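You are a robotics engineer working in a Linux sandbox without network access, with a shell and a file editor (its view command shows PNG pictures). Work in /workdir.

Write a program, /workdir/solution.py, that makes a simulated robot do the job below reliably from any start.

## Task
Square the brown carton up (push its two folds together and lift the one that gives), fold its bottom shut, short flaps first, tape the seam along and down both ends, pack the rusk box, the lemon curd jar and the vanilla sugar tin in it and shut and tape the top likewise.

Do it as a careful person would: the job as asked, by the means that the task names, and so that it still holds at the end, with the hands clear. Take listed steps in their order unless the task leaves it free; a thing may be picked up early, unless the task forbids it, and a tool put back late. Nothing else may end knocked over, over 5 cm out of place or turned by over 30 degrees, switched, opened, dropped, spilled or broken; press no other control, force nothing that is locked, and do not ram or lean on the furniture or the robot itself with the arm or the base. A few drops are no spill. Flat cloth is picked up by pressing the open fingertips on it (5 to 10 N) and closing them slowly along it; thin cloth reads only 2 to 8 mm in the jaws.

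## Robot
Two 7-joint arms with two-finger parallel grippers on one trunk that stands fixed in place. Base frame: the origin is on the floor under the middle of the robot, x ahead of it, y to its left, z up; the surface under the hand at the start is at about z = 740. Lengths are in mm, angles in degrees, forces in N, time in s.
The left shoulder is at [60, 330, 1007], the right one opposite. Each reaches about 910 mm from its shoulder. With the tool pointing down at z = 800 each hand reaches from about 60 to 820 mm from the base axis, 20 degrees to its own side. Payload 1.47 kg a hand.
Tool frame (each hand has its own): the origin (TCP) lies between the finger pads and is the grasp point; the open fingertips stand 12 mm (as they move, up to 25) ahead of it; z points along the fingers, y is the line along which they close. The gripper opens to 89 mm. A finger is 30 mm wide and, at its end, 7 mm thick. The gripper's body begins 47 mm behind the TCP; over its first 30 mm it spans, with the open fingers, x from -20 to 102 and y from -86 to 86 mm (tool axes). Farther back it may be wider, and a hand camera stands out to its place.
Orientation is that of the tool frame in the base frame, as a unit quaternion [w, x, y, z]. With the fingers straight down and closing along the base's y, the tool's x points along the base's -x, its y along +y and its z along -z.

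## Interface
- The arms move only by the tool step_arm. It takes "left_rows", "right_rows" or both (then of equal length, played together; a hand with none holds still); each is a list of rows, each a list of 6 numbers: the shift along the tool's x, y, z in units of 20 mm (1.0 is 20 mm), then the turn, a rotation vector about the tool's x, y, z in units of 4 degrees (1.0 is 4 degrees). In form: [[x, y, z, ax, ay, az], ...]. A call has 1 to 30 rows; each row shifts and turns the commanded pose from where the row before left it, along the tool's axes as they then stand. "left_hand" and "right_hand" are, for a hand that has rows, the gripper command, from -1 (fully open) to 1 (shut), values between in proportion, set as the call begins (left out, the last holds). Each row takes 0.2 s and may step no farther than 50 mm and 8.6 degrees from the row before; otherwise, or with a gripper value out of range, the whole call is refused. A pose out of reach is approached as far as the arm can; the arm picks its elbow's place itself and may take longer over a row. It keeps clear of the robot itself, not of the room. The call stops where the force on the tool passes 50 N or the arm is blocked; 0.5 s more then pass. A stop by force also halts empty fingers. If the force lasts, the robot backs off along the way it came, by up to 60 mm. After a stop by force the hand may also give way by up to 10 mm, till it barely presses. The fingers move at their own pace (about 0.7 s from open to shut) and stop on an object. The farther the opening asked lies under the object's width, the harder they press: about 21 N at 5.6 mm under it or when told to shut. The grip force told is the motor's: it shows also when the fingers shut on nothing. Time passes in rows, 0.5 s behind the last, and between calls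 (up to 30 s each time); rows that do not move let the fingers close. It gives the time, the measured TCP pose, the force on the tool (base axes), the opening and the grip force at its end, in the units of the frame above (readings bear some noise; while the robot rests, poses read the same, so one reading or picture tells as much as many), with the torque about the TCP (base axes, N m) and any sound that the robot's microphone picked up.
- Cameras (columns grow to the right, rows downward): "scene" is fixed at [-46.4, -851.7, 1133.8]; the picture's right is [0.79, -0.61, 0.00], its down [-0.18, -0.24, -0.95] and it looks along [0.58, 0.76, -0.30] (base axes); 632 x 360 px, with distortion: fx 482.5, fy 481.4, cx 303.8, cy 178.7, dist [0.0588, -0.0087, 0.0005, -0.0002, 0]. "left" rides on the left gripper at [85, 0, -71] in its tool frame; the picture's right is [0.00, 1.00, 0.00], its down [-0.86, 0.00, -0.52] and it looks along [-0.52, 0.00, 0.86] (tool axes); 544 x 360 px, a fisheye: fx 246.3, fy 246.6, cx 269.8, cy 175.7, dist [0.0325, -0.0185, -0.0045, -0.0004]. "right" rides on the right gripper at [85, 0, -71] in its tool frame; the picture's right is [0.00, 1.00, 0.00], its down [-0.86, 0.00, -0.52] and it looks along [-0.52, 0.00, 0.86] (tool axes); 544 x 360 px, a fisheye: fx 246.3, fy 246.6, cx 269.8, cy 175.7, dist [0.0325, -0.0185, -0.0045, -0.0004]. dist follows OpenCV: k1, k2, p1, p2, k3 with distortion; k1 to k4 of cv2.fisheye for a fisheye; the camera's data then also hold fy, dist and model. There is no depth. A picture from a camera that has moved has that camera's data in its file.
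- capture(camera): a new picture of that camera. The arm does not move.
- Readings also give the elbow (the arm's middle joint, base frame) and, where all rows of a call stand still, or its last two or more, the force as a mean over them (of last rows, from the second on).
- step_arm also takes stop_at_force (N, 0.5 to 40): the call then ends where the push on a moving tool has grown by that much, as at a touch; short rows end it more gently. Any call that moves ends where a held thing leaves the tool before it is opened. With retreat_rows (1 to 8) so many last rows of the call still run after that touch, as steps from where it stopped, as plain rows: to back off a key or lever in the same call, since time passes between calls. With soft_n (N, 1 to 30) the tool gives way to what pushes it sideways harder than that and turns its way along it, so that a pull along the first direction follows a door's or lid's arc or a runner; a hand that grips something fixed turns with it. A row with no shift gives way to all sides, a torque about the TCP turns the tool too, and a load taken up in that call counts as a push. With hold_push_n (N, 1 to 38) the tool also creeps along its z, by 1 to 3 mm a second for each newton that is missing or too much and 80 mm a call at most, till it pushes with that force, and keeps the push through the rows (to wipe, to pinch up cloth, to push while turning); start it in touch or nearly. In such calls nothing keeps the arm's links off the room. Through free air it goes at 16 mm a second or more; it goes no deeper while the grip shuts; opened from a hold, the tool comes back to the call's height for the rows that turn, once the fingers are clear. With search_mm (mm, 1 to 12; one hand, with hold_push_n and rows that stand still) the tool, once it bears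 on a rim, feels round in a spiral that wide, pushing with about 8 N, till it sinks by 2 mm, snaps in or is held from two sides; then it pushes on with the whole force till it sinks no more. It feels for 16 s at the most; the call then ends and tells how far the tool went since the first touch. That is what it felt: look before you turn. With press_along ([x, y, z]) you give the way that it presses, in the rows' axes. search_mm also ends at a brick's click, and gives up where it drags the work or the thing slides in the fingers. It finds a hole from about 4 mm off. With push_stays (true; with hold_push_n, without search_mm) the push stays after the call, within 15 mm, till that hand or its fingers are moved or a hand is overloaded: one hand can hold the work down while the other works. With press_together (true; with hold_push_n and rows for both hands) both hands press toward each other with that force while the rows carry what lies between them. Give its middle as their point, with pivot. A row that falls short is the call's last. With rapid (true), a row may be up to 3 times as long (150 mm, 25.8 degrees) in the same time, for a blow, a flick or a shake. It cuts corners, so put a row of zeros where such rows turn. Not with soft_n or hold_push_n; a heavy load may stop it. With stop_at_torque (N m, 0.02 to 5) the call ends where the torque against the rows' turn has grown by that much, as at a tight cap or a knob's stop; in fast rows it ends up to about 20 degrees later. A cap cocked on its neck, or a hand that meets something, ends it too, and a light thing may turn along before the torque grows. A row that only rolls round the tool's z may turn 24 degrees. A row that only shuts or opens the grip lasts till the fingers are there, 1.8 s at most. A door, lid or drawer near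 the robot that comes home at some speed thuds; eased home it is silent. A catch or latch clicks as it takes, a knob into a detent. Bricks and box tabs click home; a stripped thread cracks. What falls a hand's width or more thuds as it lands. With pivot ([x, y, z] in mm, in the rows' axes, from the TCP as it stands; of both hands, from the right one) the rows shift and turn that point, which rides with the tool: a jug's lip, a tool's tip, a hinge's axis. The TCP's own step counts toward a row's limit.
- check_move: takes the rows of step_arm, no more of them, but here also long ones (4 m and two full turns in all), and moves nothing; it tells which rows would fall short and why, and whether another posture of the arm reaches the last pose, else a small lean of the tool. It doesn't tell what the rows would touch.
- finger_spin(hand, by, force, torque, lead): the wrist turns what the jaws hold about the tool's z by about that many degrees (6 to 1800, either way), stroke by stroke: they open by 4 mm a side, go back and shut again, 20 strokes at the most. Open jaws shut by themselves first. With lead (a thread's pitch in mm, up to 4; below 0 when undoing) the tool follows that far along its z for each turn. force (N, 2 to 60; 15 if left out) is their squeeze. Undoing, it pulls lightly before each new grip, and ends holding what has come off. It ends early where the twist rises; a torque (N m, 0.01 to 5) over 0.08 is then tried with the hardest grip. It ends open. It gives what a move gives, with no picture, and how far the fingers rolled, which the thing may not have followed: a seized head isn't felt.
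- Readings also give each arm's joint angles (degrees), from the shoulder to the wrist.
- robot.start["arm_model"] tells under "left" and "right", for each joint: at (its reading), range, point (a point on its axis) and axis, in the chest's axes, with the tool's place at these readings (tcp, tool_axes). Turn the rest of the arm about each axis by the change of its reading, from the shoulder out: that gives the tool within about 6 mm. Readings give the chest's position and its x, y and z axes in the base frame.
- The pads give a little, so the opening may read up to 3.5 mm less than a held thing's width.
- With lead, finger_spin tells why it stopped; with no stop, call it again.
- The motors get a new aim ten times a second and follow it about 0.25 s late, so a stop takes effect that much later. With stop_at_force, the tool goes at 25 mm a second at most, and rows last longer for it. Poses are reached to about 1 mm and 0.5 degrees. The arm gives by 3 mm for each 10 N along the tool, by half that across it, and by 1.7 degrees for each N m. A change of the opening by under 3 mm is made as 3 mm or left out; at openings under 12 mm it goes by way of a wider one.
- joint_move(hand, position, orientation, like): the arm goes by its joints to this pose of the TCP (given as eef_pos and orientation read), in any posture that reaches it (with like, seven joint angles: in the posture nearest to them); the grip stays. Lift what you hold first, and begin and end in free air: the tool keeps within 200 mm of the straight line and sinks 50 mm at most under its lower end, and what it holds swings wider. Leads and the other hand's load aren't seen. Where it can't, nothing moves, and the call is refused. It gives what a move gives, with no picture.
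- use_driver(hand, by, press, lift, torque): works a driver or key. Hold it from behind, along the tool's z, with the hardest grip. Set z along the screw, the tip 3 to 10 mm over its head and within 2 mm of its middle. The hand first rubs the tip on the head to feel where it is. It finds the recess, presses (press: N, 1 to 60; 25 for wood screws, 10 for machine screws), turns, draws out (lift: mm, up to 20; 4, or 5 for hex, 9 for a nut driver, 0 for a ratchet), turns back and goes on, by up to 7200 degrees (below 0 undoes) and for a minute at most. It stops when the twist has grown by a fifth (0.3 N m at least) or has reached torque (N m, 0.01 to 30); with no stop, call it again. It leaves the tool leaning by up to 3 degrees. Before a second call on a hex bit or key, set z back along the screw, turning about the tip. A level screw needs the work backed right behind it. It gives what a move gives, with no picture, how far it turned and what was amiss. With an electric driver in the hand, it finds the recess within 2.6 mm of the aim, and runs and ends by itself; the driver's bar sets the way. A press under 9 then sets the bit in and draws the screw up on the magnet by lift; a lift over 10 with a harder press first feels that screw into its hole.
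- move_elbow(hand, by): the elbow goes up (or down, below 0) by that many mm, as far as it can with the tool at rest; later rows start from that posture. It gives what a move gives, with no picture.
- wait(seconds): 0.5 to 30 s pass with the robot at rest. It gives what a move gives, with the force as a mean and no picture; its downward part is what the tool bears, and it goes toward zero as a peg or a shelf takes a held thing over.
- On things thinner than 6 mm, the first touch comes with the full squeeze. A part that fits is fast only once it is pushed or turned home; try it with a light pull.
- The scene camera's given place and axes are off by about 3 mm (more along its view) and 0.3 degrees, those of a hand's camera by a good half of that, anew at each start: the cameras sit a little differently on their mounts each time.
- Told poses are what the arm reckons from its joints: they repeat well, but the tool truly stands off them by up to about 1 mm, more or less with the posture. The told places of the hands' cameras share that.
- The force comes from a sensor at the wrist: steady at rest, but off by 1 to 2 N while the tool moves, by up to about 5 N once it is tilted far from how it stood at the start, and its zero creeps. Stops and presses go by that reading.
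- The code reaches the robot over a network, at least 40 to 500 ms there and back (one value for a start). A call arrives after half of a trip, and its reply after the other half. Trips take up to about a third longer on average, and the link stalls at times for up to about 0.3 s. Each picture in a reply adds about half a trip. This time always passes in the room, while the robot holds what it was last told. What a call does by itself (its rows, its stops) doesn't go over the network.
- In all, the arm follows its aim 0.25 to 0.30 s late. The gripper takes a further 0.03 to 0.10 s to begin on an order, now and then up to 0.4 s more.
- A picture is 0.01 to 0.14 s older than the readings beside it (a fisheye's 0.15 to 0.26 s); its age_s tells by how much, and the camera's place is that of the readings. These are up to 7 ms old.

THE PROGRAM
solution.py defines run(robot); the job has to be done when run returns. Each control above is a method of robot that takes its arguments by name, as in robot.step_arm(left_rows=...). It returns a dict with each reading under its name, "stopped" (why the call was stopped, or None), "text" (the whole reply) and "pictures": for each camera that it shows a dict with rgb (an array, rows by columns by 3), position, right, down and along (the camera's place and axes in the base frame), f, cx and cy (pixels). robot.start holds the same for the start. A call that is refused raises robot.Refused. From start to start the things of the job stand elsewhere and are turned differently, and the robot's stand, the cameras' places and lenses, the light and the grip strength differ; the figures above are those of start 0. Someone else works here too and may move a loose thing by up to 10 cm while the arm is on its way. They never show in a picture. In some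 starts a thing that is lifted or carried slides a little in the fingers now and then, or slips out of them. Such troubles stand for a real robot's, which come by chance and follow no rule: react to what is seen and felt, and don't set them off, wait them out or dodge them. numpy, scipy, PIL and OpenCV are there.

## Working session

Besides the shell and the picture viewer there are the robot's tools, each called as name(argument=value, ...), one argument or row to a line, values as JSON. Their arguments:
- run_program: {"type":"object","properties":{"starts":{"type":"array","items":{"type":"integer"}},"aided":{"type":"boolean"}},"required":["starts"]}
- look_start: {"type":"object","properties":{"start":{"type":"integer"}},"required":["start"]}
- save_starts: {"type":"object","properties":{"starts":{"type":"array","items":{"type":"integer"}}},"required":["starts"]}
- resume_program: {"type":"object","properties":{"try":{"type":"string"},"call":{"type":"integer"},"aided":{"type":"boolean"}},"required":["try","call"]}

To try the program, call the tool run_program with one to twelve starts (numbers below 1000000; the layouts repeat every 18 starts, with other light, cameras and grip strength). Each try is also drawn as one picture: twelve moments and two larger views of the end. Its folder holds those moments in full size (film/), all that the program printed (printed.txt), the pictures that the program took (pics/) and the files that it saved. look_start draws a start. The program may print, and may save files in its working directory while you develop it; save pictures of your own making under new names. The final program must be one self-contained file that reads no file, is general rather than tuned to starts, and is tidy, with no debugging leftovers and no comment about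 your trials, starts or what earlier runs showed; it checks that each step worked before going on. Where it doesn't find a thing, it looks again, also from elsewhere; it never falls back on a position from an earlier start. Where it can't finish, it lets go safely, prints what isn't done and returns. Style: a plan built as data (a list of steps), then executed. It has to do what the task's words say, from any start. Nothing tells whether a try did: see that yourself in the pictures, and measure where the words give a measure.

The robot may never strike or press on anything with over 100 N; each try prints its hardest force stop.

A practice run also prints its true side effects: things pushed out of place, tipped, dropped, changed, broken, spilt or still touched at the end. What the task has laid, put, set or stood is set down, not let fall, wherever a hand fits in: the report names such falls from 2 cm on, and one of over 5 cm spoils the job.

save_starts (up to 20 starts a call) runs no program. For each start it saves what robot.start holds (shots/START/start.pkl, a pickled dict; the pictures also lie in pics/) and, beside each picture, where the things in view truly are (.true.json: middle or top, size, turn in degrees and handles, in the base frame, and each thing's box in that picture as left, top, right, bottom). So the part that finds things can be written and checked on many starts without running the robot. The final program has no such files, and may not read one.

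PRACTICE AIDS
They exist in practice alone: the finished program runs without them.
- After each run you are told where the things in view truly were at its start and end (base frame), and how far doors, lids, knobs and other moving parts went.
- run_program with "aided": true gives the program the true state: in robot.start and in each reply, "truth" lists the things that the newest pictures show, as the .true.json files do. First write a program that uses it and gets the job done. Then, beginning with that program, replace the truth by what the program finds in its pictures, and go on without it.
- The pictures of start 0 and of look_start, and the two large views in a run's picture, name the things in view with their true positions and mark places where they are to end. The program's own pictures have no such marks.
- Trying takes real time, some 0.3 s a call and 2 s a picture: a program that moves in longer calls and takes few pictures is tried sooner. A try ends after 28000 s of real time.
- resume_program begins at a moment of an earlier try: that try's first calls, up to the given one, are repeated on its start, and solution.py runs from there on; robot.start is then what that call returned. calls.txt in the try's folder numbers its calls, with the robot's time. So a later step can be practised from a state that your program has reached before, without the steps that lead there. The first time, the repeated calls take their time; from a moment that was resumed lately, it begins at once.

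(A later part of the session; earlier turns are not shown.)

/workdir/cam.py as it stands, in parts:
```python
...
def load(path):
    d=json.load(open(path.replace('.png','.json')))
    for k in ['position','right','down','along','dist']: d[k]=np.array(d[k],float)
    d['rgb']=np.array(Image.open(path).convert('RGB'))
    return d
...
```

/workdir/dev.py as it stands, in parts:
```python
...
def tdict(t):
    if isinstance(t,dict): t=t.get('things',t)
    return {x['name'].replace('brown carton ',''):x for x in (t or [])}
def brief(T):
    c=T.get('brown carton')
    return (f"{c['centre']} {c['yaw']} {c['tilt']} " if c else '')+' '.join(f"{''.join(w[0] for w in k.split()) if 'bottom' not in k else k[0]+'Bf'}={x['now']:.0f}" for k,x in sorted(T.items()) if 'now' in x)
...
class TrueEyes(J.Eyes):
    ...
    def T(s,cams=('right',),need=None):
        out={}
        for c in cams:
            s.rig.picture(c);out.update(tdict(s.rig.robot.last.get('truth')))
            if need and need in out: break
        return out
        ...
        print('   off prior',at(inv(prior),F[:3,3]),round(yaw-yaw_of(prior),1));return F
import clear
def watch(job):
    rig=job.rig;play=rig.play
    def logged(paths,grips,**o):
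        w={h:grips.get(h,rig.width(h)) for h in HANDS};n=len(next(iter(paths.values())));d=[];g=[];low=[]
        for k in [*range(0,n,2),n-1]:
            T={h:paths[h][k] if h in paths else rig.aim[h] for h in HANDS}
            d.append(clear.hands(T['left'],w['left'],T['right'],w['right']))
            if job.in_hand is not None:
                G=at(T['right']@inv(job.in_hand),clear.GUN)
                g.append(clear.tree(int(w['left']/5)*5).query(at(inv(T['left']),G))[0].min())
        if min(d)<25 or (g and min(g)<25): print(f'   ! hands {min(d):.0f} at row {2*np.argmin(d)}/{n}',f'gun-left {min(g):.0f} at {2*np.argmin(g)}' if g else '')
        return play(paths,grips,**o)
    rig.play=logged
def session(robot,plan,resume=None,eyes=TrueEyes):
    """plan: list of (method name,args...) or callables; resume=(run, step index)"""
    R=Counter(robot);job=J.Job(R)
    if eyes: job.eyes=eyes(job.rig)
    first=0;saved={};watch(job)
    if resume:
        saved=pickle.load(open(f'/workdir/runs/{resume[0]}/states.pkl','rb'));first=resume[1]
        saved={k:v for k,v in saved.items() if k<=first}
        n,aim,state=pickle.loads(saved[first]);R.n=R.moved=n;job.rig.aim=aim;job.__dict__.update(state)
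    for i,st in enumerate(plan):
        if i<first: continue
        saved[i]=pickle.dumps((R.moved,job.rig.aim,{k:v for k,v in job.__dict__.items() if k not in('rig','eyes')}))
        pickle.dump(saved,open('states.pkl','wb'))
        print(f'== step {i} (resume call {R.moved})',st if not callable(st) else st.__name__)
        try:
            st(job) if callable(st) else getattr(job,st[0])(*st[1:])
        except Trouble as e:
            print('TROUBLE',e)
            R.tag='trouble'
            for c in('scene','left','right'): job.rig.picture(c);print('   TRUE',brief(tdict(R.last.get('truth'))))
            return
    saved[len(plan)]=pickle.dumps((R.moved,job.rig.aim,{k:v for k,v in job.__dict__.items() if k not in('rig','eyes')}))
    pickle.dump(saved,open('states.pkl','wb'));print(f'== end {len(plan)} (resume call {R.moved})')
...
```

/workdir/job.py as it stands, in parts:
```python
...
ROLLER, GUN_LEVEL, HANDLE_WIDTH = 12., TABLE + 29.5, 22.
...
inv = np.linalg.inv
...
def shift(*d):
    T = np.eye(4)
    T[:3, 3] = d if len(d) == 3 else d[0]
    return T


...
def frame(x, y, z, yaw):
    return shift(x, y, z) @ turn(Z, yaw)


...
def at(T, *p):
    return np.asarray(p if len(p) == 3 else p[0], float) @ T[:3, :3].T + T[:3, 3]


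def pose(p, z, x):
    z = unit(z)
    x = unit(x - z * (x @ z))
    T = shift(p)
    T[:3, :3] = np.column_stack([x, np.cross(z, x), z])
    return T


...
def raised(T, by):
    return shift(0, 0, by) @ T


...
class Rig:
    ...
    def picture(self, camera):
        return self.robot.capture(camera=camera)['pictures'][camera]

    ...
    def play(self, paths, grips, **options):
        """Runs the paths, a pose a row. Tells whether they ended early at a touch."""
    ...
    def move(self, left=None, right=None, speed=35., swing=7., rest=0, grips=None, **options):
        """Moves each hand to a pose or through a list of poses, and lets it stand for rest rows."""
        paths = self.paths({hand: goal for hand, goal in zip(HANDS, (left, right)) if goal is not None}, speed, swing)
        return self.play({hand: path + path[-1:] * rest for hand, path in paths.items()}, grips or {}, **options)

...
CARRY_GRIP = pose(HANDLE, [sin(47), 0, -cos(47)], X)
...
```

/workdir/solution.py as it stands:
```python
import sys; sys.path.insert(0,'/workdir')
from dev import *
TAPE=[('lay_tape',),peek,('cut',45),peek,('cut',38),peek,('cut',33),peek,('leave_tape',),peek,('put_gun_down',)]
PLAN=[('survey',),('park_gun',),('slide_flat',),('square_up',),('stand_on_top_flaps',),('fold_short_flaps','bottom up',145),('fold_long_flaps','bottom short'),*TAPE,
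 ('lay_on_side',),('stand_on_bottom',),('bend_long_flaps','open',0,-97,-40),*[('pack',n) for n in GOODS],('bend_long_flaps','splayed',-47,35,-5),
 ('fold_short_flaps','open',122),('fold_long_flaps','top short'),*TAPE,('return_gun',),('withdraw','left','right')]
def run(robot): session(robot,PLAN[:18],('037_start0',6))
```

resume_program(
  try="037_start0",
  call=53,
  aided=true,
)

```text
start 0: the program ran to its end; ended at 245 s after 40 calls; force stops 0; side effects: carton back bottom is still touched; carton front bottom is still touched; picture: runs/038_start0/film.png
truly, at the start (base frame, mm): brown carton middle [399.0, -190.0, 742.0], turned -68.0 degrees; rusk box middle [342.0, 223.0, 770.0], turned 23.0 degrees; brown carton inside top [357.0, -207.0, 818.0], turned -68.0 degrees; lemon curd jar middle [363.0, 135.0, 772.0], turned 20.0 degrees; vanilla sugar tin middle [412.0, 57.0, 770.0], turned 20.0 degrees; brown carton back wall middle [455.0, -328.0, 751.0], turned to 178.0 degrees (shut 90.0, open 0.0); gift board middle [372.0, 138.0, 745.0], turned 20.0 degrees; brown carton back top flap middle [538.0, -295.0, 751.0], turned to 0.0 degrees (shut 90.0, open 0.0); brown carton back bottom flap middle [373.0, -362.0, 751.0], turned to 0.0 degrees (shut 90.0, open 0.0); brown carton right top flap middle [547.0, -329.0, 744.0], turned to -0.0 degrees (shut 90.0, open 0.0); brown carton right bottom flap middle [390.0, -393.0, 744.0], turned to -0.0 degrees (shut 90.0, open 0.0); carton leaflet middle [698.0, 23.0, 873.0], turned -90.0 degrees; brown carton left wall middle [385.0, -157.0, 748.0], turned to 2.0 degrees (shut 90.0, open 0.0); brown carton front top flap middle [481.0, -156.0, 742.0], turned to 0.0 degrees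 (shut 90.0, open 0.0); brown carton front bottom flap middle [316.0, -223.0, 742.0], turned to 0.0 degrees (shut 90.0, open 0.0); brown carton left top flap middle [464.0, -125.0, 748.0], turned to 0.0 degrees (shut 90.0, open 0.0)
truly, at the end (base frame, mm): brown carton middle [355.0, -160.0, 866.0], turned -100.0 degrees; rusk box middle [342.0, 223.0, 770.0], turned 23.0 degrees; brown carton inside top [431.0, -173.0, 911.0], turned -100.0 degrees; lemon curd jar middle [363.0, 135.0, 772.0], turned 20.0 degrees; vanilla sugar tin middle [412.0, 57.0, 770.0], turned 20.0 degrees; brown carton front bottom flap middle [393.0, -166.0, 917.0], turned to 90.3 degrees (shut 90.0, open 0.0); brown carton right bottom flap middle [417.0, -242.0, 913.0], turned to 90.0 degrees (shut 90.0, open 0.0); brown carton back bottom flap middle [470.0, -173.0, 920.0], turned to 85.5 degrees (shut 90.0, open 0.0); brown carton left bottom flap middle [445.0, -97.0, 913.0], turned to 90.0 degrees (shut 90.0, open 0.0); brown carton right wall middle [412.0, -280.0, 866.0], turned to 92.3 degrees (shut 90.0, open 0.0); brown carton back wall middle [507.0, -180.0, 866.0], turned to 87.7 degrees (shut 90.0, open 0.0); brown carton left wall middle [450.0, -60.0, 866.0], turned to 92.3 degrees (shut 90.0, open 0.0); brown carton front top flap middle [354.0, -160.0, 778.0], turned to -1.7 degrees (shut 90.0, open 0.0); brown carton right top flap middle [412.0, -279.0, 782.0], turned to 1.5 degrees (shut 90.0, open 0.0); brown carton back top flap middle [505.0, -179.0, 778.0], turned to 2.9 degrees (shut 90.0, open 0.0); red tape gun middle [376.0, -317.0, 768.0], turned -14.0 degrees
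truly, parts that move: brown carton back wall turns from 90 (shut) to 0 (open) degrees: 178 at the start, 87.6 to 178 on the way, 87.7 at the end; brown carton back top flap turns from 90 (shut) to 0 (open) degrees: 0 at the start, -0.1 to 5.4 on the way, 2.9 at the end; brown carton back bottom flap turns from 90 (shut) to 0 (open) degrees: 0 at the start, -3.1 to 90.3 on the way, 85.5 at the end; brown carton right top flap turns from 90 (shut) to 0 (open) degrees: -0 at the start, -0 to 1.5 on the way, 1.5 at the end; brown carton right bottom flap turns from 90 (shut) to 0 (open) degrees: -0 at the start, -0 to 135.8 on the way, 90 at the end; brown carton left wall turns from 90 (shut) to 0 (open) degrees: 2 at the start, 2 to 92.4 on the way, 92.3 at the end; brown carton front top flap turns from 90 (shut) to 0 (open) degrees: 0 at the start, -3.9 to 1.9 on the way, -1.7 at the end; brown carton front bottom flap turns from 90 (shut) to 0 (open) degrees: 0 at the start, 0 to 90.3 on the way, 90.3 at the end
 -22 -18 116 -6 85 25] 
   TRUE shut [350.0, -163.0, 866.0] -106.0 90 bBf=88 btf=5 bw=88 fBf=90 ftf=-4 lBf=90 ltf=0 lw=92 rBf=90 rtf=-0 rw=92
   off prior [ 9.7 -0.9  0. ] -8.0
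  #70 t206 step14 r:[ 638 -563 899] F[-0.2 0.2 -0.3] w0 q[ 3 38 -35 82 22 67 -40] 
  #72 t209 step10 r:[ 646 -574 784] F[-0.7 0.8 0. ] w44 q[ -18 35 -7 109 107 25 -127] 
  #73 t212 step12 r:[ 646 -574 768] F[-0.2 0.8 1.7] w44 q[ -19 37 -7 108 109 26 -128] stopped in row 11 (right hand): the force on the tool changed by as much as was asked; the
  #74 t213 step1 r:[ 646 -575 768] F[-0.4 0.4 3.5] w22 q[ -18 37 -7 108 110 26 -130] 
  #75 t215 step5 r:[ 647 -574 802] F[-0.8 0.9 -4.5] w22 q[ -18 33 -7 110 106 25 -125] 
   ! hands 54 at row 34/43 gun-left 20 at 30
  #76 t220 step30 r:[ 423 -421 1062] F[-0.4 0.2 -0.8] w0 q[ 1 0 -20 100 7 104 -10] stopped in row 21 (right hand): the held thing left the tool; the commanded pose is now th
  #77 t226 step24 r:[ 474 -46 1139] F[-0.1 1.5 -1. ] w0 q[ 19 31 -3 52 37 123 40] 
  #78 t228 step9 l:[ 418 -192 948] F[-1.1 3.3 11.2] w0 q[ 58 21 4 101 -37 45 -103] r:[ 463 -45 1059] F[ 0.4 1.3 -0.9] w0 q[ 22 27 -4 70 33 114 36] 
  #79 t230 step6 r:[ 460 -56 1059] F[-0.2 1. -0.8] w0 q[ 21 26 -4 73 32 113 34] 
  #80 t231 step3 r:[ 458 -59 1059] F[-0.5 1.2 -0.6] w0 q[ 21 25 -4 74 32 113 34] 
  #81 t232 step3 r:[ 458 -62 1059] F[-0.2 1.3 -0.5] w0 q[ 21 25 -4 74 32 113 34] 
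  #82 t234 step3 r:[ 457 -65 1059] F[ 0. 1.3 -0.9] w0 q[ 21 25 -4 74 32 113 34] 
  #83 t235 step3 r:[ 456 -68 1059] F[-0.3 1.1 -0.9] w0 q[ 21 24 -4 75 31 113 33] 
  #84 t236 step3 r:[ 455 -70 1059] F[-0.1 1.3 -0.4] w0 q[ 21 24 -4 76 31 113 33] 
  #85 t238 step3 r:[ 454 -73 1059] F[-0.1 1.2 -0.6] w0 q[ 20 23 -4 76 31 113 33] 
  #86 t239 step3 r:[ 454 -75 1059] F[-0.2 1.3 -0.3] w0 q[ 20 23 -4 76 31 113 32] 
  #87 t240 step3 r:[ 453 -78 1059] F[-0.2 1.4 -0.5] w0 q[ 20 23 -4 77 31 113 32] 
  #88 t241 step3 r:[ 452 -81 1059] F[-0.2 1.3 -0.7] w0 q[ 20 22 -5 78 31 113 32] 
  #89 t243 step3 r:[ 451 -84 1059] F[ 0. 1.4 -0.7] w0 q[ 20 22 -5 78 30 113 32] 
  #90 t244 step3 r:[ 451 -87 1059] F[ 0.1 1.4 -0.4] w0 q[ 20 22 -5 78 30 113 31] 
TROUBLE the right hand does not find the carton
   TRUE [355.0, -160.0, 866.0] -100.0 90 bBf=86 btf=3 bw=88 fBf=90 ftf=-2 lBf=90 ltf=0 lw=92 rBf=90 rtf=2 rw=92
   TRUE [355.0, -160.0, 866.0] -100.0 90 bBf=86 btf=3 bw=88 fBf=90 ftf=-2 lBf=90 ltf=0 rBf=90 rtf=2 rw=92
   TRUE [355.0, -160.0, 866.0] -100.0 90 bBf=86 btf=3 bw=88 fBf=90 ftf=-2 lBf=90 lw=92 rBf=90 rtf=2 rw=92
```

```bash
cd /workdir; cut -c1-210 runs/038_start0/printed.txt | head -24
```

```text
== step 6 (resume call 53) ('fold_long_flaps', 'bottom short')
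  #54 t159 step4 l:[ 462 84 1052] F[-0.3 0.2 -0.2] w0 q[ 20 -6 5 111 16 71 102] 
  #55 t162 step14 r:[ 408 -186 1136] F[ 0.1 -0.1 0.2] w0 q[ 37 -18 -11 107 -4 91 34] 
   TRUE bottom short [350.0, -164.0, 866.0] -98.0 90 bBf=0 bw=92 fBf=0 ftf=2 lBf=78 ltf=0 lw=88 rBf=76 rw=88
   off prior [0.9 1.1 0. ] 0.0
  #57 t170 step30 l:[ 378 -7 1040] F[-0.6 0.2 -0.6] w0 q[ 42 -10 6 118 -2 63 -72] r:[ 449 -240 1061] F[-0.2 0.4 0.2] w88 q[ 35 -9 -22 109 0 87 22] 
  #58 t173 step13 l:[ 350 -118 1036] F[-0.1 0.1 -0.7] w0 q[ 50 5 11 102 -11 66 -123] r:[ 462 -179 976] F[0.1 0.3 0.3] w88 q[ 37 1 -19 113 5 77 24] 
  #59 t176 step11 l:[ 349 -118 1019] F[-0.7 0.1 -0.4] w0 q[ 50 5 11 105 -12 64 -122] r:[ 462 -178 922] F[0. 0.1 2.9] w89 q[ 36 3 -18 120 7 68 23] 
  #60 t178 step4 l:[ 350 -118 1017] F[-0.6 1. 3.9] w0 q[ 50 5 11 105 -12 63 -122] 
  #61 t179 step3 l:[ 350 -118 1017] F[-1.2 1.8 5.3] w0 q[ 50 5 11 105 -12 63 -122] 
   ! hands 15 at row 12/26 
  #62 t185 step26 l:[ 395 -125 948] F[0.6 1.3 8.2] w0 q[ 56 9 4 115 -30 43 -109] 
   ! hands 19 at row 2/5 
  #63 t186 step5 r:[ 460 -179 966] F[ 0.3 0.1 -0.4] w88 q[ 36 0 -18 115 6 75 24] 
  #64 t189 step9 r:[ 535 -279 1001] F[0.1 0. 0.1] w0 q[ 26 10 -24 98 7 84 9] 
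  #65 t194 step21 r:[ 444 -264 947] F[-3. 2.3 14.6] w0 q[ 27 6 -22 112 8 87 10] 
  #66 t198 step16 l:[ 417 -191 947] F[-2.2 3.9 9.1] w0 q[ 59 21 4 100 -36 46 -103] 
  #67 t200 step7 r:[ 468 -300 1009] F[ 0.1 0.7 -0.7] w0 q[ 28 9 -29 99 7 98 6] 
== step 7 (resume call 67) ('lay_tape',)
  #68 t202 step8 r:[ 425 -265 1097] F[-0.2 0. -0.2] w0 q[ 33 -22 -18 116 -6 85 25] 
   TRUE shut [350.0, -163.0, 866.0] -106.0 90 bBf=88 btf=5 bw=88 fBf=90 ftf=-4 lBf=90 ltf=0 lw=92 rBf=90 rtf=-0 rw=92
   off prior [ 9.7 -0.9  0. ] -8.0
  #70 t206 step14 r:[ 638 -563 899] F[-0.2 0.2 -0.3] w0 q[ 3 38 -35 82 22 67 -40] 
  #72 t209 step10 r:[ 646 -574 784] F[-0.7 0.8 0. ] w44 q[ -18 35 -7 109 107 25 -127] 
```

View /workdir/runs/038_start0/film.png

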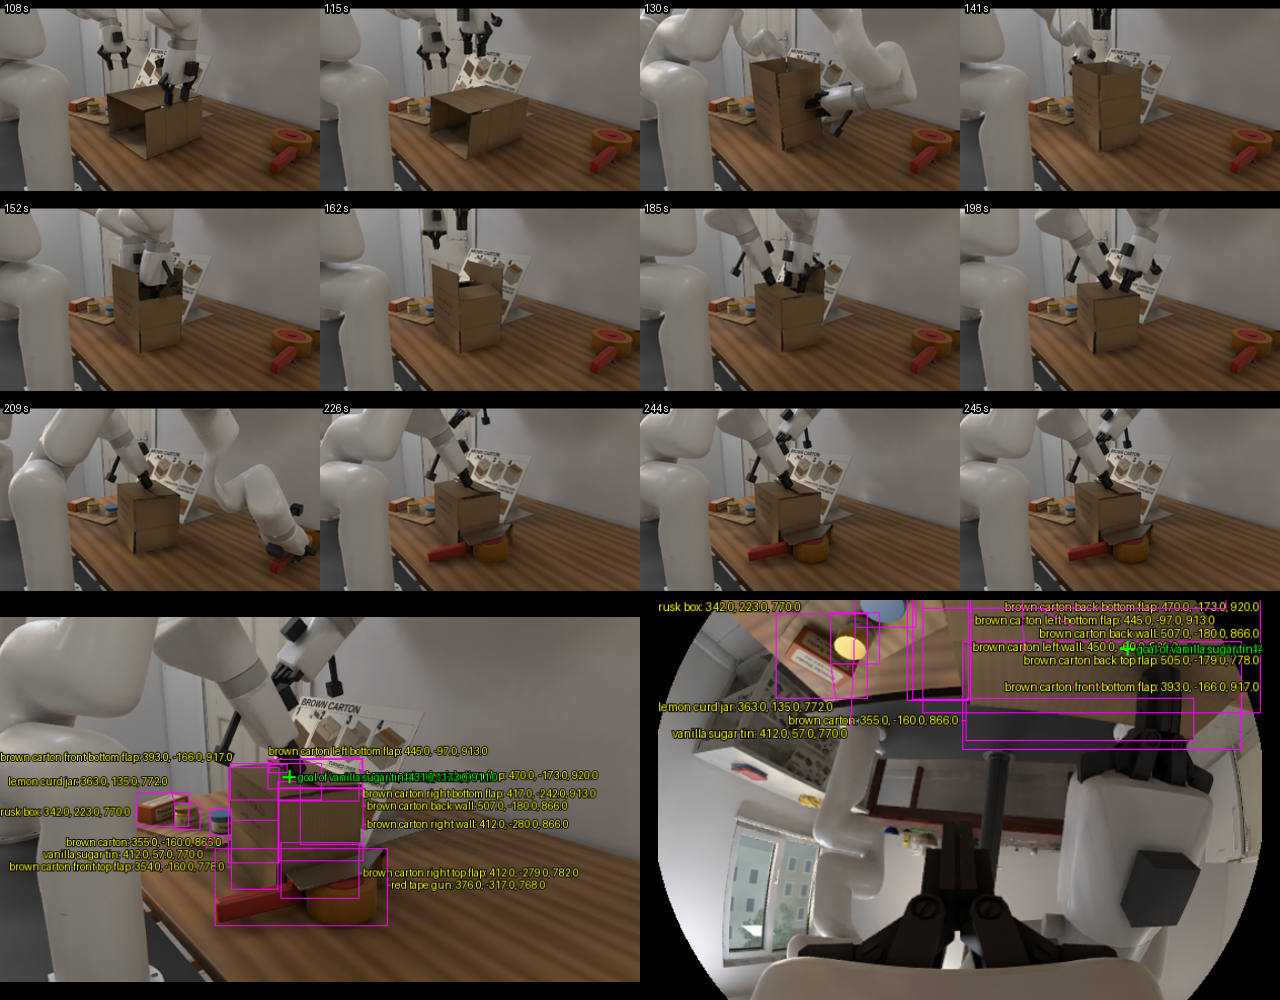

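```bash
cd /workdir; ls runs/037_start0 | head -40; python - <<'E'
import pickle,glob,numpy as np
from job import *
import dev
for f in sorted(glob.glob('runs/037_start0/shot_*.pkl'))[-5:]:
    s=pickle.load(open(f,'rb'));T=dev.tdict(s['truth']);print(f,s['cam'],s['tag'],T.get('red tape gun'),s['pic']['position'])
E
grep -n "left the tool" runs/*/printed.txt | cut -c1-260 | tail -20
```

```text
calls.txt
film
film.png
pics
printed.txt
shot_039.pkl
shot_049.pkl
shot_056.pkl
shot_069.pkl
shot_071.pkl
shot_092.pkl
shot_093.pkl
shot_094.pkl
solution.py
states.pkl
runs/037_start0/shot_069.pkl right box shut None [ 493.2 -200.2 1167.2]
runs/037_start0/shot_071.pkl right gun {'name': 'red tape gun', 'centre': [700.0, -552.0, 769.0], 'size': [307.0, 125.0, 58.0], 'yaw': 5.0, 'tilt': 0, 'foot_top_z': [740.0, 798.0], 'handles': [[608.0, -578.0, 769.0]]} [ 723.2 -554.7  971.8]
runs/037_start0/shot_092.pkl scene trouble {'name': 'red tape gun', 'centre': [454.0, -56.0, 1008.0], 'size': [307.0, 125.0, 58.0], 'yaw': 68.0, 'tilt': 89, 'foot_top_z': [847.0, 1170.0], 'handles': [[444.0, -85.0, 1098.0]]} [ -46.4 -851.7 1133.8]
runs/037_start0/shot_093.pkl left trouble {'name': 'red tape gun', 'centre': [454.0, -56.0, 1008.0], 'size': [307.0, 125.0, 58.0], 'yaw': 68.0, 'tilt': 89, 'foot_top_z': [847.0, 1170.0], 'handles': [[444.0, -85.0, 1098.0]]} [ 303.3 -175.6  975.3]
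runs/037_start0/shot_094.pkl right trouble {'name': 'red tape gun', 'centre': [454.0, -56.0, 1008.0], 'size': [307.0, 125.0, 58.0], 'yaw': 68.0, 'tilt': 89, 'foot_top_z': [847.0, 1170.0], 'handles': [[444.0, -85.0, 1098.0]]} [ 551.3 -110.8 1052.7]
runs/010_start3/printed.txt:7:#16 45 | l u-112.9 z4.9 F-2.2,-0.8 | r u220.0 z101.8 F2.6,0.4 | (array([-2., -1.,  3.]), 0) ang [43.4] stopped in row 10 (left hand): the held thing left the tool; the commanded pose is now the measured one
runs/011_start3/printed.txt:4:#11 60 | l u-113.2 z6.6 F-2.0,-0.7 | r u206.5 z113.9 F2.1,0.3 | (array([-2., -1.,  4.]), 1) ang [51.0, 129.0] stopped in row 9 (left hand): the held thing left the tool; the commanded pose is now the measured one
runs/013_start3/printed.txt:7:#29 t68.0  r:[420.1, -70.1, 878.5] F[-0.4, -0.2, 2.0] w60.1 stopped in row 8 (right hand): the held thing left the tool; the comma 
runs/013_start3/printed.txt:9:#32 t73.5  r:[419.0, -69.0, 877.4] F[0.5, 0.7, 1.6] w59.2 stopped in row 8 (right hand): the held thing left the tool; the comma 
runs/026_start3/printed.txt:29:#106 t195.6  r:[393.7, -478.7, 954.7] F[0.0, -0.3, -0.8] w0.0 stopped in row 8 (right hand): the held thing left the tool; the comma 
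runs/029_start3/printed.txt:28:#120 t225.7  r:[525.2, -237.7, 1078.1] F[0.3, -0.2, -0.1] w0.0 stopped in row 6 (right hand): the held thing left the tool; the comma 
runs/032_start3/printed.txt:2:#135 t250.8  l:[391.6, -53.9, 969.2] F[-0.4, 0.3, -0.4] w59.2 stopped in row 3 (left hand): the held thing left the tool; the comman 
runs/033_start0/printed.txt:16:  #16 t44 step17 l:[ 451 -167 776] F[0. 0.5 1.9] w59 q[ 49 44 3 87 -2 48 143] r:[ 456 -415 773] F[ 0.3 -0.7 3.1] w52 q[ 111 -17 -126 142 -27 31 -83] stopped in row 17 (left hand): the held thing left the tool; the commanded pose 
runs/033_start0/printed.txt:18:  #18 t47 step4 l:[ 450 -159 801] F[-0.1 0.4 -0.1] w59 q[ 49 41 3 87 -2 53 143] r:[ 450 -410 801] F[-0.6 -0.1 0.1] w59 q[ 104 -9 -117 143 -15 33 -90] stopped in row 3 (left hand): the held thing left the tool; the commanded pose 
runs/033_start0/printed.txt:25:  #25 t67 step10 l:[449 -76 763] F[-1.2 3.1 1.5] w59 q[ 43 32 3 110 4 34 132] r:[ 453 -469 815] F[ 0.5 -3.6 0.3] w59 q[ 54 12 -70 142 6 32 -111] stopped in row 4 (left hand): the held thing left the tool; the commanded pose is no
runs/034_start0/printed.txt:5:  #24 t67 step10 l:[449 -76 764] F[-0.9 3.2 1.1] w59 q[ 43 32 3 110 4 34 132] r:[ 453 -469 813] F[ 0.4 -3.6 0.3] w59 q[ 53 12 -69 142 6 32 -111] stopped in row 4 (left hand): the held thing left the tool; the commanded pose is now
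runs/035_start0/printed.txt:5:  #24 t67 step10 l:[449 -76 763] F[-0.7 2.5 1. ] w59 q[ 43 32 3 110 4 34 132] r:[ 454 -466 821] F[ 0.5 -3.7 0.2] w59 q[ 54 9 -70 141 5 34 -110] stopped in row 6 (left hand): the held thing left the tool; the commanded pose is now 
runs/038_start0/printed.txt:29:  #76 t220 step30 r:[ 423 -421 1062] F[-0.4 0.2 -0.8] w0 q[ 1 0 -20 100 7 104 -10] stopped in row 21 (right hand): the held thing left the tool; the commanded pose is now th
```

```bash
cd /workdir; python - <<'E'
import pickle,glob,numpy as np
from job import *
import dev
s=pickle.load(open('runs/037_start0/shot_094.pkl','rb'));p=s['pic']
# tool pose from camera
al,dn,rt=[np.array(p[k]) for k in('along','down','right')]
z=al*.86-dn*.52;x=-al*.52-dn*.86
T=pose(np.zeros(3),z,x);T[:3,3]=np.array(p['position'])-T[:3,:3]@[85,0,-71]
print(T.round(2))
G=T@inv(raised(CARRY_GRIP,-1.5))
print(at(G,-141.5,50.5,0),at(G,-235,33,0))
s=pickle.load(open('runs/037_start0/shot_071.pkl','rb'));c=dev.tdict(s['truth'])['red tape gun']
G0=frame(*c['centre'][:2],GUN_LEVEL,c['yaw'])@shift(141.5,-50.5,0);h=at(inv(G0),c['handles'][0]);print(h,at(G,h))
E
python - <<'E'
from PIL import Image
import pickle
s=pickle.load(open('/workdir/runs/037_start0/shot_094.pkl','rb'));a=Image.fromarray(s['pic']['rgb']).resize((1088,720),Image.LANCZOS)
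s=pickle.load(open('/workdir/runs/037_start0/shot_071.pkl','rb'));b=Image.fromarray(s['pic']['rgb']).resize((1088,720),Image.LANCZOS)
o=Image.new('RGB',(1088,1440));o.paste(a,(0,0));o.paste(b,(0,720));o.save('/workdir/tmp/v.png')
E
```

```text
[[   0.7   -0.3   -0.6  445.2]
 [  -0.1   -0.9    0.3  -79.6]
 [  -0.7   -0.1   -0.7 1059.2]
 [   0.     0.     0.     1. ]]
[ 453.7  -56.  1007.7] [ 445.2  -85.4 1097.7]
[-235.4   32.6   -0.5] [ 444.6  -85.6 1098.1]
```

View /workdir/tmp/v.png

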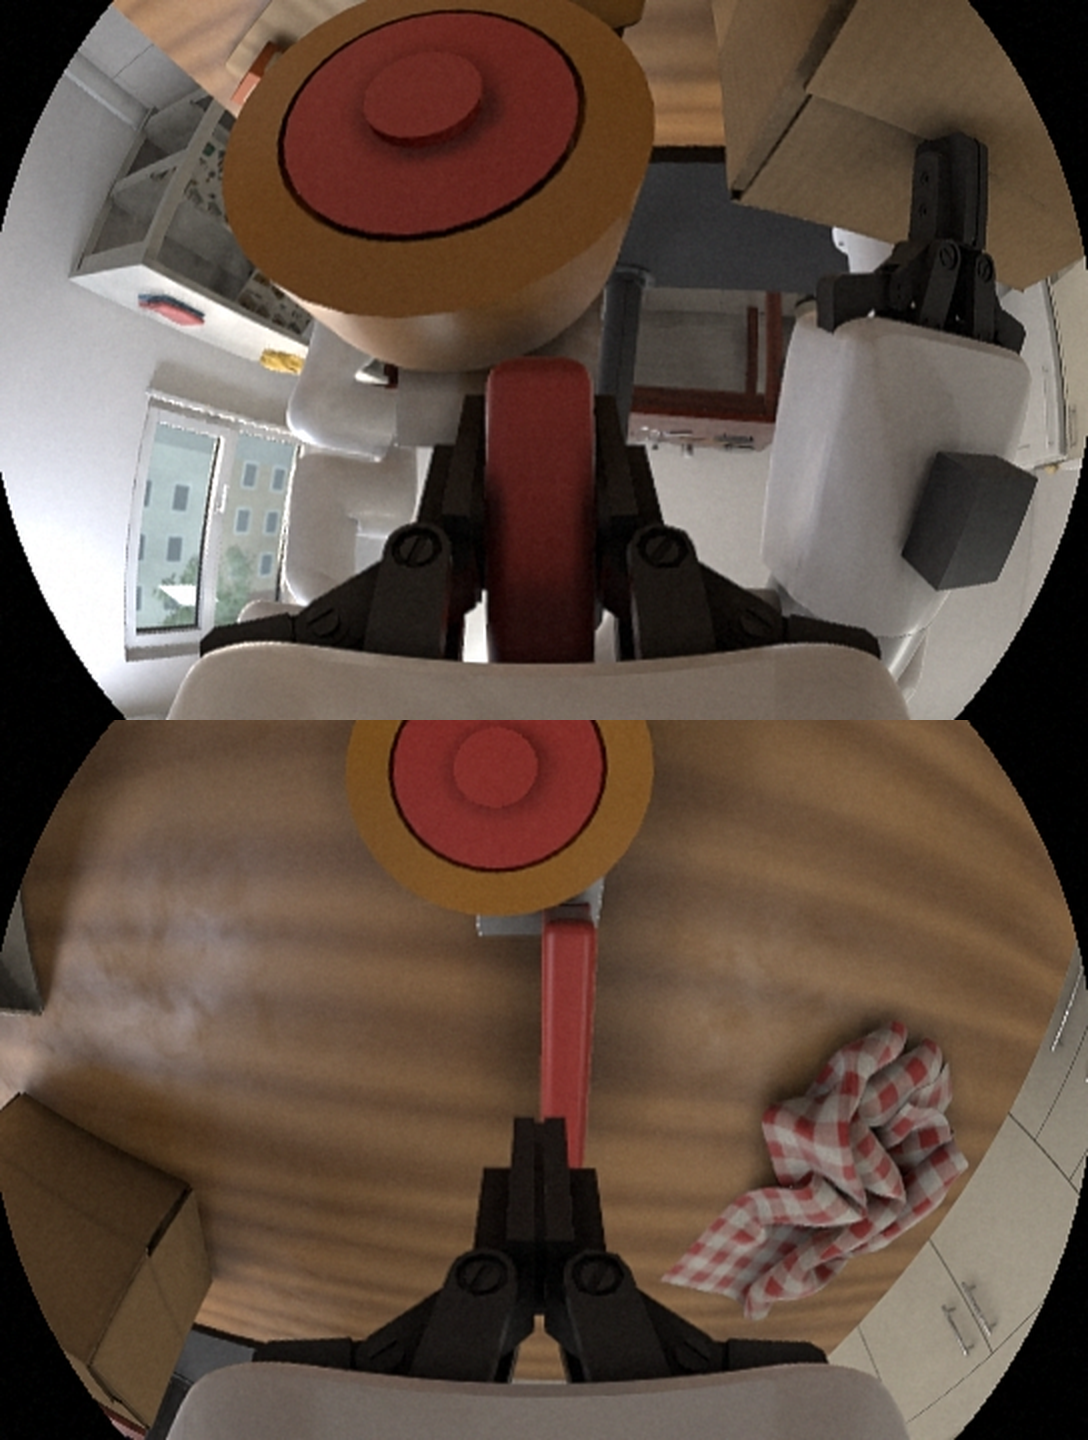

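```bash
cd /workdir
python - <<'E'
p='dev.py';s=open(p).read()
s=s.replace("        return play(paths,grips,**o)\n","""        r=play(paths,grips,**o)
        if rig.robot.step in TRACE:
            rig.robot.tag='trace';rig.picture('scene');print('      >',brief(tdict(rig.robot.last.get('truth'))))
        return r
""")
s=s.replace("import clear\n","import clear\nTRACE=set()\n")
s=s.replace("        print(f'== step {i} (resume","        R.step=i;print(f'== step {i} (resume")
open(p,'w').write(s)
E
sed -i "s/^def run(robot): /def run(robot): TRACE.add(6);/" solution.py; tail -1 solution.py; python - <<'E'
from PIL import Image
import pickle,glob
fs=sorted(glob.glob('/workdir/runs/038_start0/shot_*.pkl'))[-3:]
s=pickle.load(open(fs[0],'rb'));print([t for t in s['truth'] if 'gun' in t['name']] if isinstance(s['truth'],list) else [t for t in s['truth']['things'] if 'gun' in t['name']])
Image.fromarray(s['pic']['rgb']).crop((150,150,450,360)).resize((900,630),Image.LANCZOS).save('/workdir/tmp/v.png')
E
```

```text
def run(robot): TRACE.add(6);session(robot,PLAN[:18],('037_start0',6))
[]
```

View /workdir/tmp/v.png

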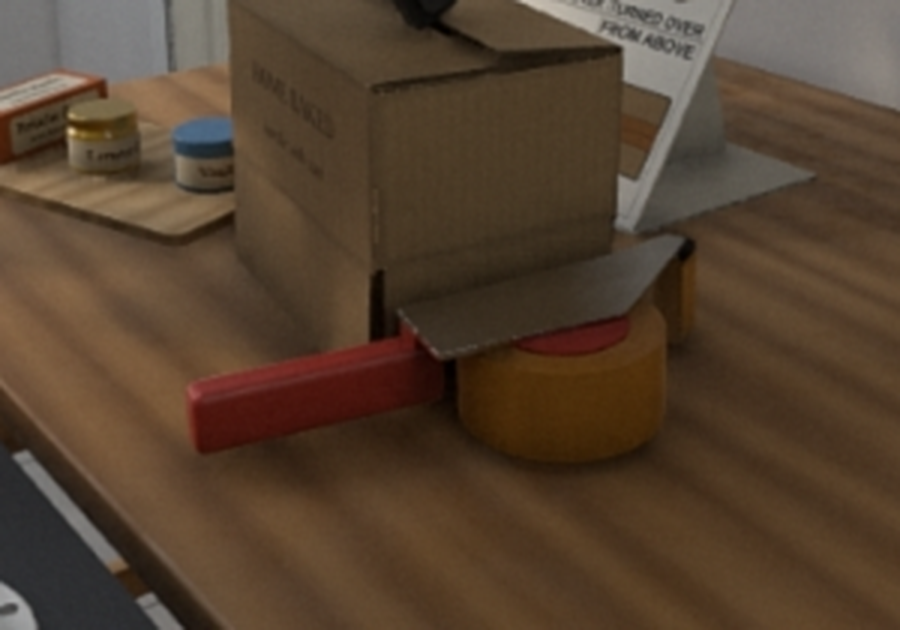

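resume_program(
  try="037_start0",
  call=53,
  aided=true,
)

```text
start 0: the program ran to its end; ended at 276 s after 61 calls; force stops 0; side effects: carton front bottom is still touched; tape gun is still touched; picture: runs/039_start0/film.png
truly, at the start (base frame, mm): brown carton middle [399.0, -190.0, 742.0], turned -68.0 degrees; rusk box middle [342.0, 223.0, 770.0], turned 23.0 degrees; brown carton inside top [357.0, -207.0, 818.0], turned -68.0 degrees; lemon curd jar middle [363.0, 135.0, 772.0], turned 20.0 degrees; vanilla sugar tin middle [412.0, 57.0, 770.0], turned 20.0 degrees; brown carton back wall middle [455.0, -328.0, 751.0], turned to 178.0 degrees (shut 90.0, open 0.0); gift board middle [372.0, 138.0, 745.0], turned 20.0 degrees; brown carton back top flap middle [538.0, -295.0, 751.0], turned to 0.0 degrees (shut 90.0, open 0.0); brown carton back bottom flap middle [373.0, -362.0, 751.0], turned to 0.0 degrees (shut 90.0, open 0.0); brown carton right top flap middle [547.0, -329.0, 744.0], turned to -0.0 degrees (shut 90.0, open 0.0); brown carton right bottom flap middle [390.0, -393.0, 744.0], turned to -0.0 degrees (shut 90.0, open 0.0); carton leaflet middle [698.0, 23.0, 873.0], turned -90.0 degrees; brown carton left wall middle [385.0, -157.0, 748.0], turned to 2.0 degrees (shut 90.0, open 0.0); brown carton front top flap middle [481.0, -156.0, 742.0], turned to 0.0 degrees (shut 90.0, open 0.0); brown carton front bottom flap middle [316.0, -223.0, 742.0], turned to 0.0 degrees (shut 90.0, open 0.0); brown carton left top flap middle [464.0, -125.0, 748.0], turned to 0.0 degrees (shut 90.0, open 0.0)
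truly, at the end (base frame, mm): brown carton middle [351.0, -167.0, 866.0], turned -105.0 degrees; rusk box middle [342.0, 223.0, 770.0], turned 23.0 degrees; brown carton inside top [425.0, -187.0, 911.0], turned -105.0 degrees; lemon curd jar middle [363.0, 135.0, 772.0], turned 20.0 degrees; vanilla sugar tin middle [412.0, 57.0, 770.0], turned 20.0 degrees; brown carton front bottom flap middle [388.0, -177.0, 917.0], turned to 90.3 degrees (shut 90.0, open 0.0); red tape gun middle [379.0, -352.0, 1045.0], turned 72.0 degrees; brown carton back bottom flap middle [464.0, -191.0, 917.0], turned to 90.2 degrees (shut 90.0, open 0.0); brown carton right bottom flap middle [405.0, -255.0, 913.0], turned to 90.0 degrees (shut 90.0, open 0.0); brown carton left wall middle [455.0, -76.0, 866.0], turned to 92.4 degrees (shut 90.0, open 0.0); brown carton back wall middle [501.0, -201.0, 866.0], turned to 87.6 degrees (shut 90.0, open 0.0); brown carton right wall middle [397.0, -292.0, 866.0], turned to 92.4 degrees (shut 90.0, open 0.0); brown carton front top flap middle [350.0, -166.0, 778.0], turned to -1.8 degrees (shut 90.0, open 0.0); brown carton right top flap middle [396.0, -292.0, 781.0], turned to -0.0 degrees (shut 90.0, open 0.0); gift board middle [372.0, 138.0, 745.0], turned 20.0 degrees; carton leaflet middle [698.0, 23.0, 873.0], turned -90.0 degrees
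truly, parts that move: brown carton back wall turns from 90 (shut) to 0 (open) degrees: 178 at the start, 87.6 to 178 on the way, 87.6 at the end; brown carton back top flap turns from 90 (shut) to 0 (open) degrees: 0 at the start, 0 to 5 on the way, 4.3 at the end; brown carton back bottom flap turns from 90 (shut) to 0 (open) degrees: 0 at the start, -3.3 to 90.3 on the way, 90.2 at the end; brown carton right top flap turns from 90 (shut) to 0 (open) degrees: -0 at the start, -0 to -0 on the way, -0 at the end; brown carton right bottom flap turns from 90 (shut) to 0 (open) degrees: -0 at the start, -0 to 97.2 on the way, 90 at the end; brown carton left wall turns from 90 (shut) to 0 (open) degrees: 2 at the start, 2 to 92.4 on the way, 92.4 at the end; brown carton front top flap turns from 90 (shut) to 0 (open) degrees: 0 at the start, -3.7 to 1.7 on the way, -1.8 at the end; brown carton front bottom flap turns from 90 (shut) to 0 (open) degrees: 0 at the start, 0 to 90.7 on the way, 90.3 at the end

  #88 t225 step30 r:[ 424 -322 1144] F[-0.2 0.8 -4.8] w22 q[ 7 7 -16 80 15 125 5] 
  #89 t228 step13 r:[ 466 -47 1138] F[ 0. 0.7 -5. ] w22 q[ 20 29 -3 56 36 122 39] 
  #90 t231 step9 l:[ 418 -193 948] F[-1.7 2.5 11.4] w0 q[ 58 21 5 100 -37 46 -103] r:[ 454 -46 1059] F[-0.3 1. -4.6] w22 q[ 25 26 -7 73 33 113 34] 
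  #91 t233 step6 r:[ 458 -56 1058] F[-0.3 1.6 -4.8] w22 q[ 24 26 -8 72 33 115 33] 
  #92 t234 step3 r:[ 457 -57 1058] F[ 0.6 3.9 -4.7] w22 q[ 24 26 -8 73 33 115 33] 
  #93 t235 step3 r:[ 457 -58 1057] F[ 0.9 4.1 -4.9] w22 q[ 24 26 -8 73 33 115 32] 
  #94 t241 step26 r:[ 449 -90 1130] F[0.2 1.9 3.9] w22 q[ 20 24 -7 65 35 124 34] 
  #95 t243 step3 r:[ 449 -90 1130] F[0. 2.1 4. ] w22 q[ 20 24 -7 65 35 124 34] 
  #96 t246 step12 l:[ 364 -147 948] F[-1.6 4.4 11.8] w0 q[ 57 8 6 119 -41 38 -102] 
   ! hands 65 at row 10/50 gun-left 14 at 16
  #97 t252 step30 r:[ 396 -287 1114] F[0.4 2.7 6.2] w22 q[ 3 5 -17 95 30 125 -6] 
  #98 t257 step20 r:[ 361 -414 1073] F[-0.6 2.2 1.6] w22 q[-12 14 -25 96 27 133 -41] 
  #99 t260 step12 r:[ 354 -437 1061] F[ -4.5 -10.5 17.8] w25 q[-15 16 -26 95 25 133 -45] 
  #100 t262 step3 r:[ 356 -430 1057] F[-1.5 1.7 7.2] w26 q[-14 16 -25 96 25 132 -45] 
  #101 t263 step3 r:[ 356 -428 1057] F[-1.4 0.9 7.2] w26 q[-14 16 -25 97 26 132 -45] 
  #102 t264 step3 r:[ 357 -426 1057] F[-1.6 0.6 7. ] w26 q[-14 16 -25 97 26 132 -44] 
  #103 t265 step3 r:[ 358 -424 1057] F[-1.9 0.7 6.5] w26 q[-14 16 -25 97 26 132 -44] 
  #104 t267 step3 r:[ 358 -422 1058] F[-1.4 0.9 6.9] w26 q[-13 15 -25 97 26 132 -44] 
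  #105 t268 step3 r:[ 359 -419 1058] F[-1.6 0.6 6.6] w26 q[-13 15 -25 98 26 131 -43] 
  #106 t269 step3 r:[ 359 -417 1057] F[-1.6 0.8 6.8] w26 q[-13 15 -25 98 26 131 -43] 
  #107 t270 step3 r:[ 360 -415 1057] F[-1.6 0.8 6.5] w26 q[-13 15 -25 98 27 131 -43] 
  #108 t272 step3 r:[ 361 -413 1057] F[-1.5 1.1 7. ] w26 q[-13 15 -25 98 27 131 -43] 
  #109 t273 step3 r:[ 362 -410 1057] F[-1.4 1.1 6.7] w26 q[-12 14 -24 99 27 131 -42] 
  #110 t274 step3 r:[ 362 -408 1056] F[-1.3 1.1 6.2] w26 q[-12 14 -24 99 27 130 -42] 
  #111 t276 step3 r:[ 363 -405 1057] F[-1.2 1.3 5.7] w26 q[-12 14 -24 99 28 130 -41] 
TROUBLE the right hand does not find the carton
   TRUE [351.0, -167.0, 866.0] -105.0 90 bBf=90 bw=88 fBf=90 ftf=-2 lBf=90 ltf=0 lw=92 rBf=90 rtf=-0 rw=92
   TRUE [351.0, -167.0, 866.0] -105.0 90 bBf=90 btf=4 bw=88 fBf=90 ftf=-2 ltf=0 lw=92 rBf=90 rtf=-0 rw=92
   TRUE [351.0, -167.0, 866.0] -105.0 90 bBf=90 bw=88 fBf=90 ftf=-2 lw=92 rBf=90 rtf=-0 rw=92
```

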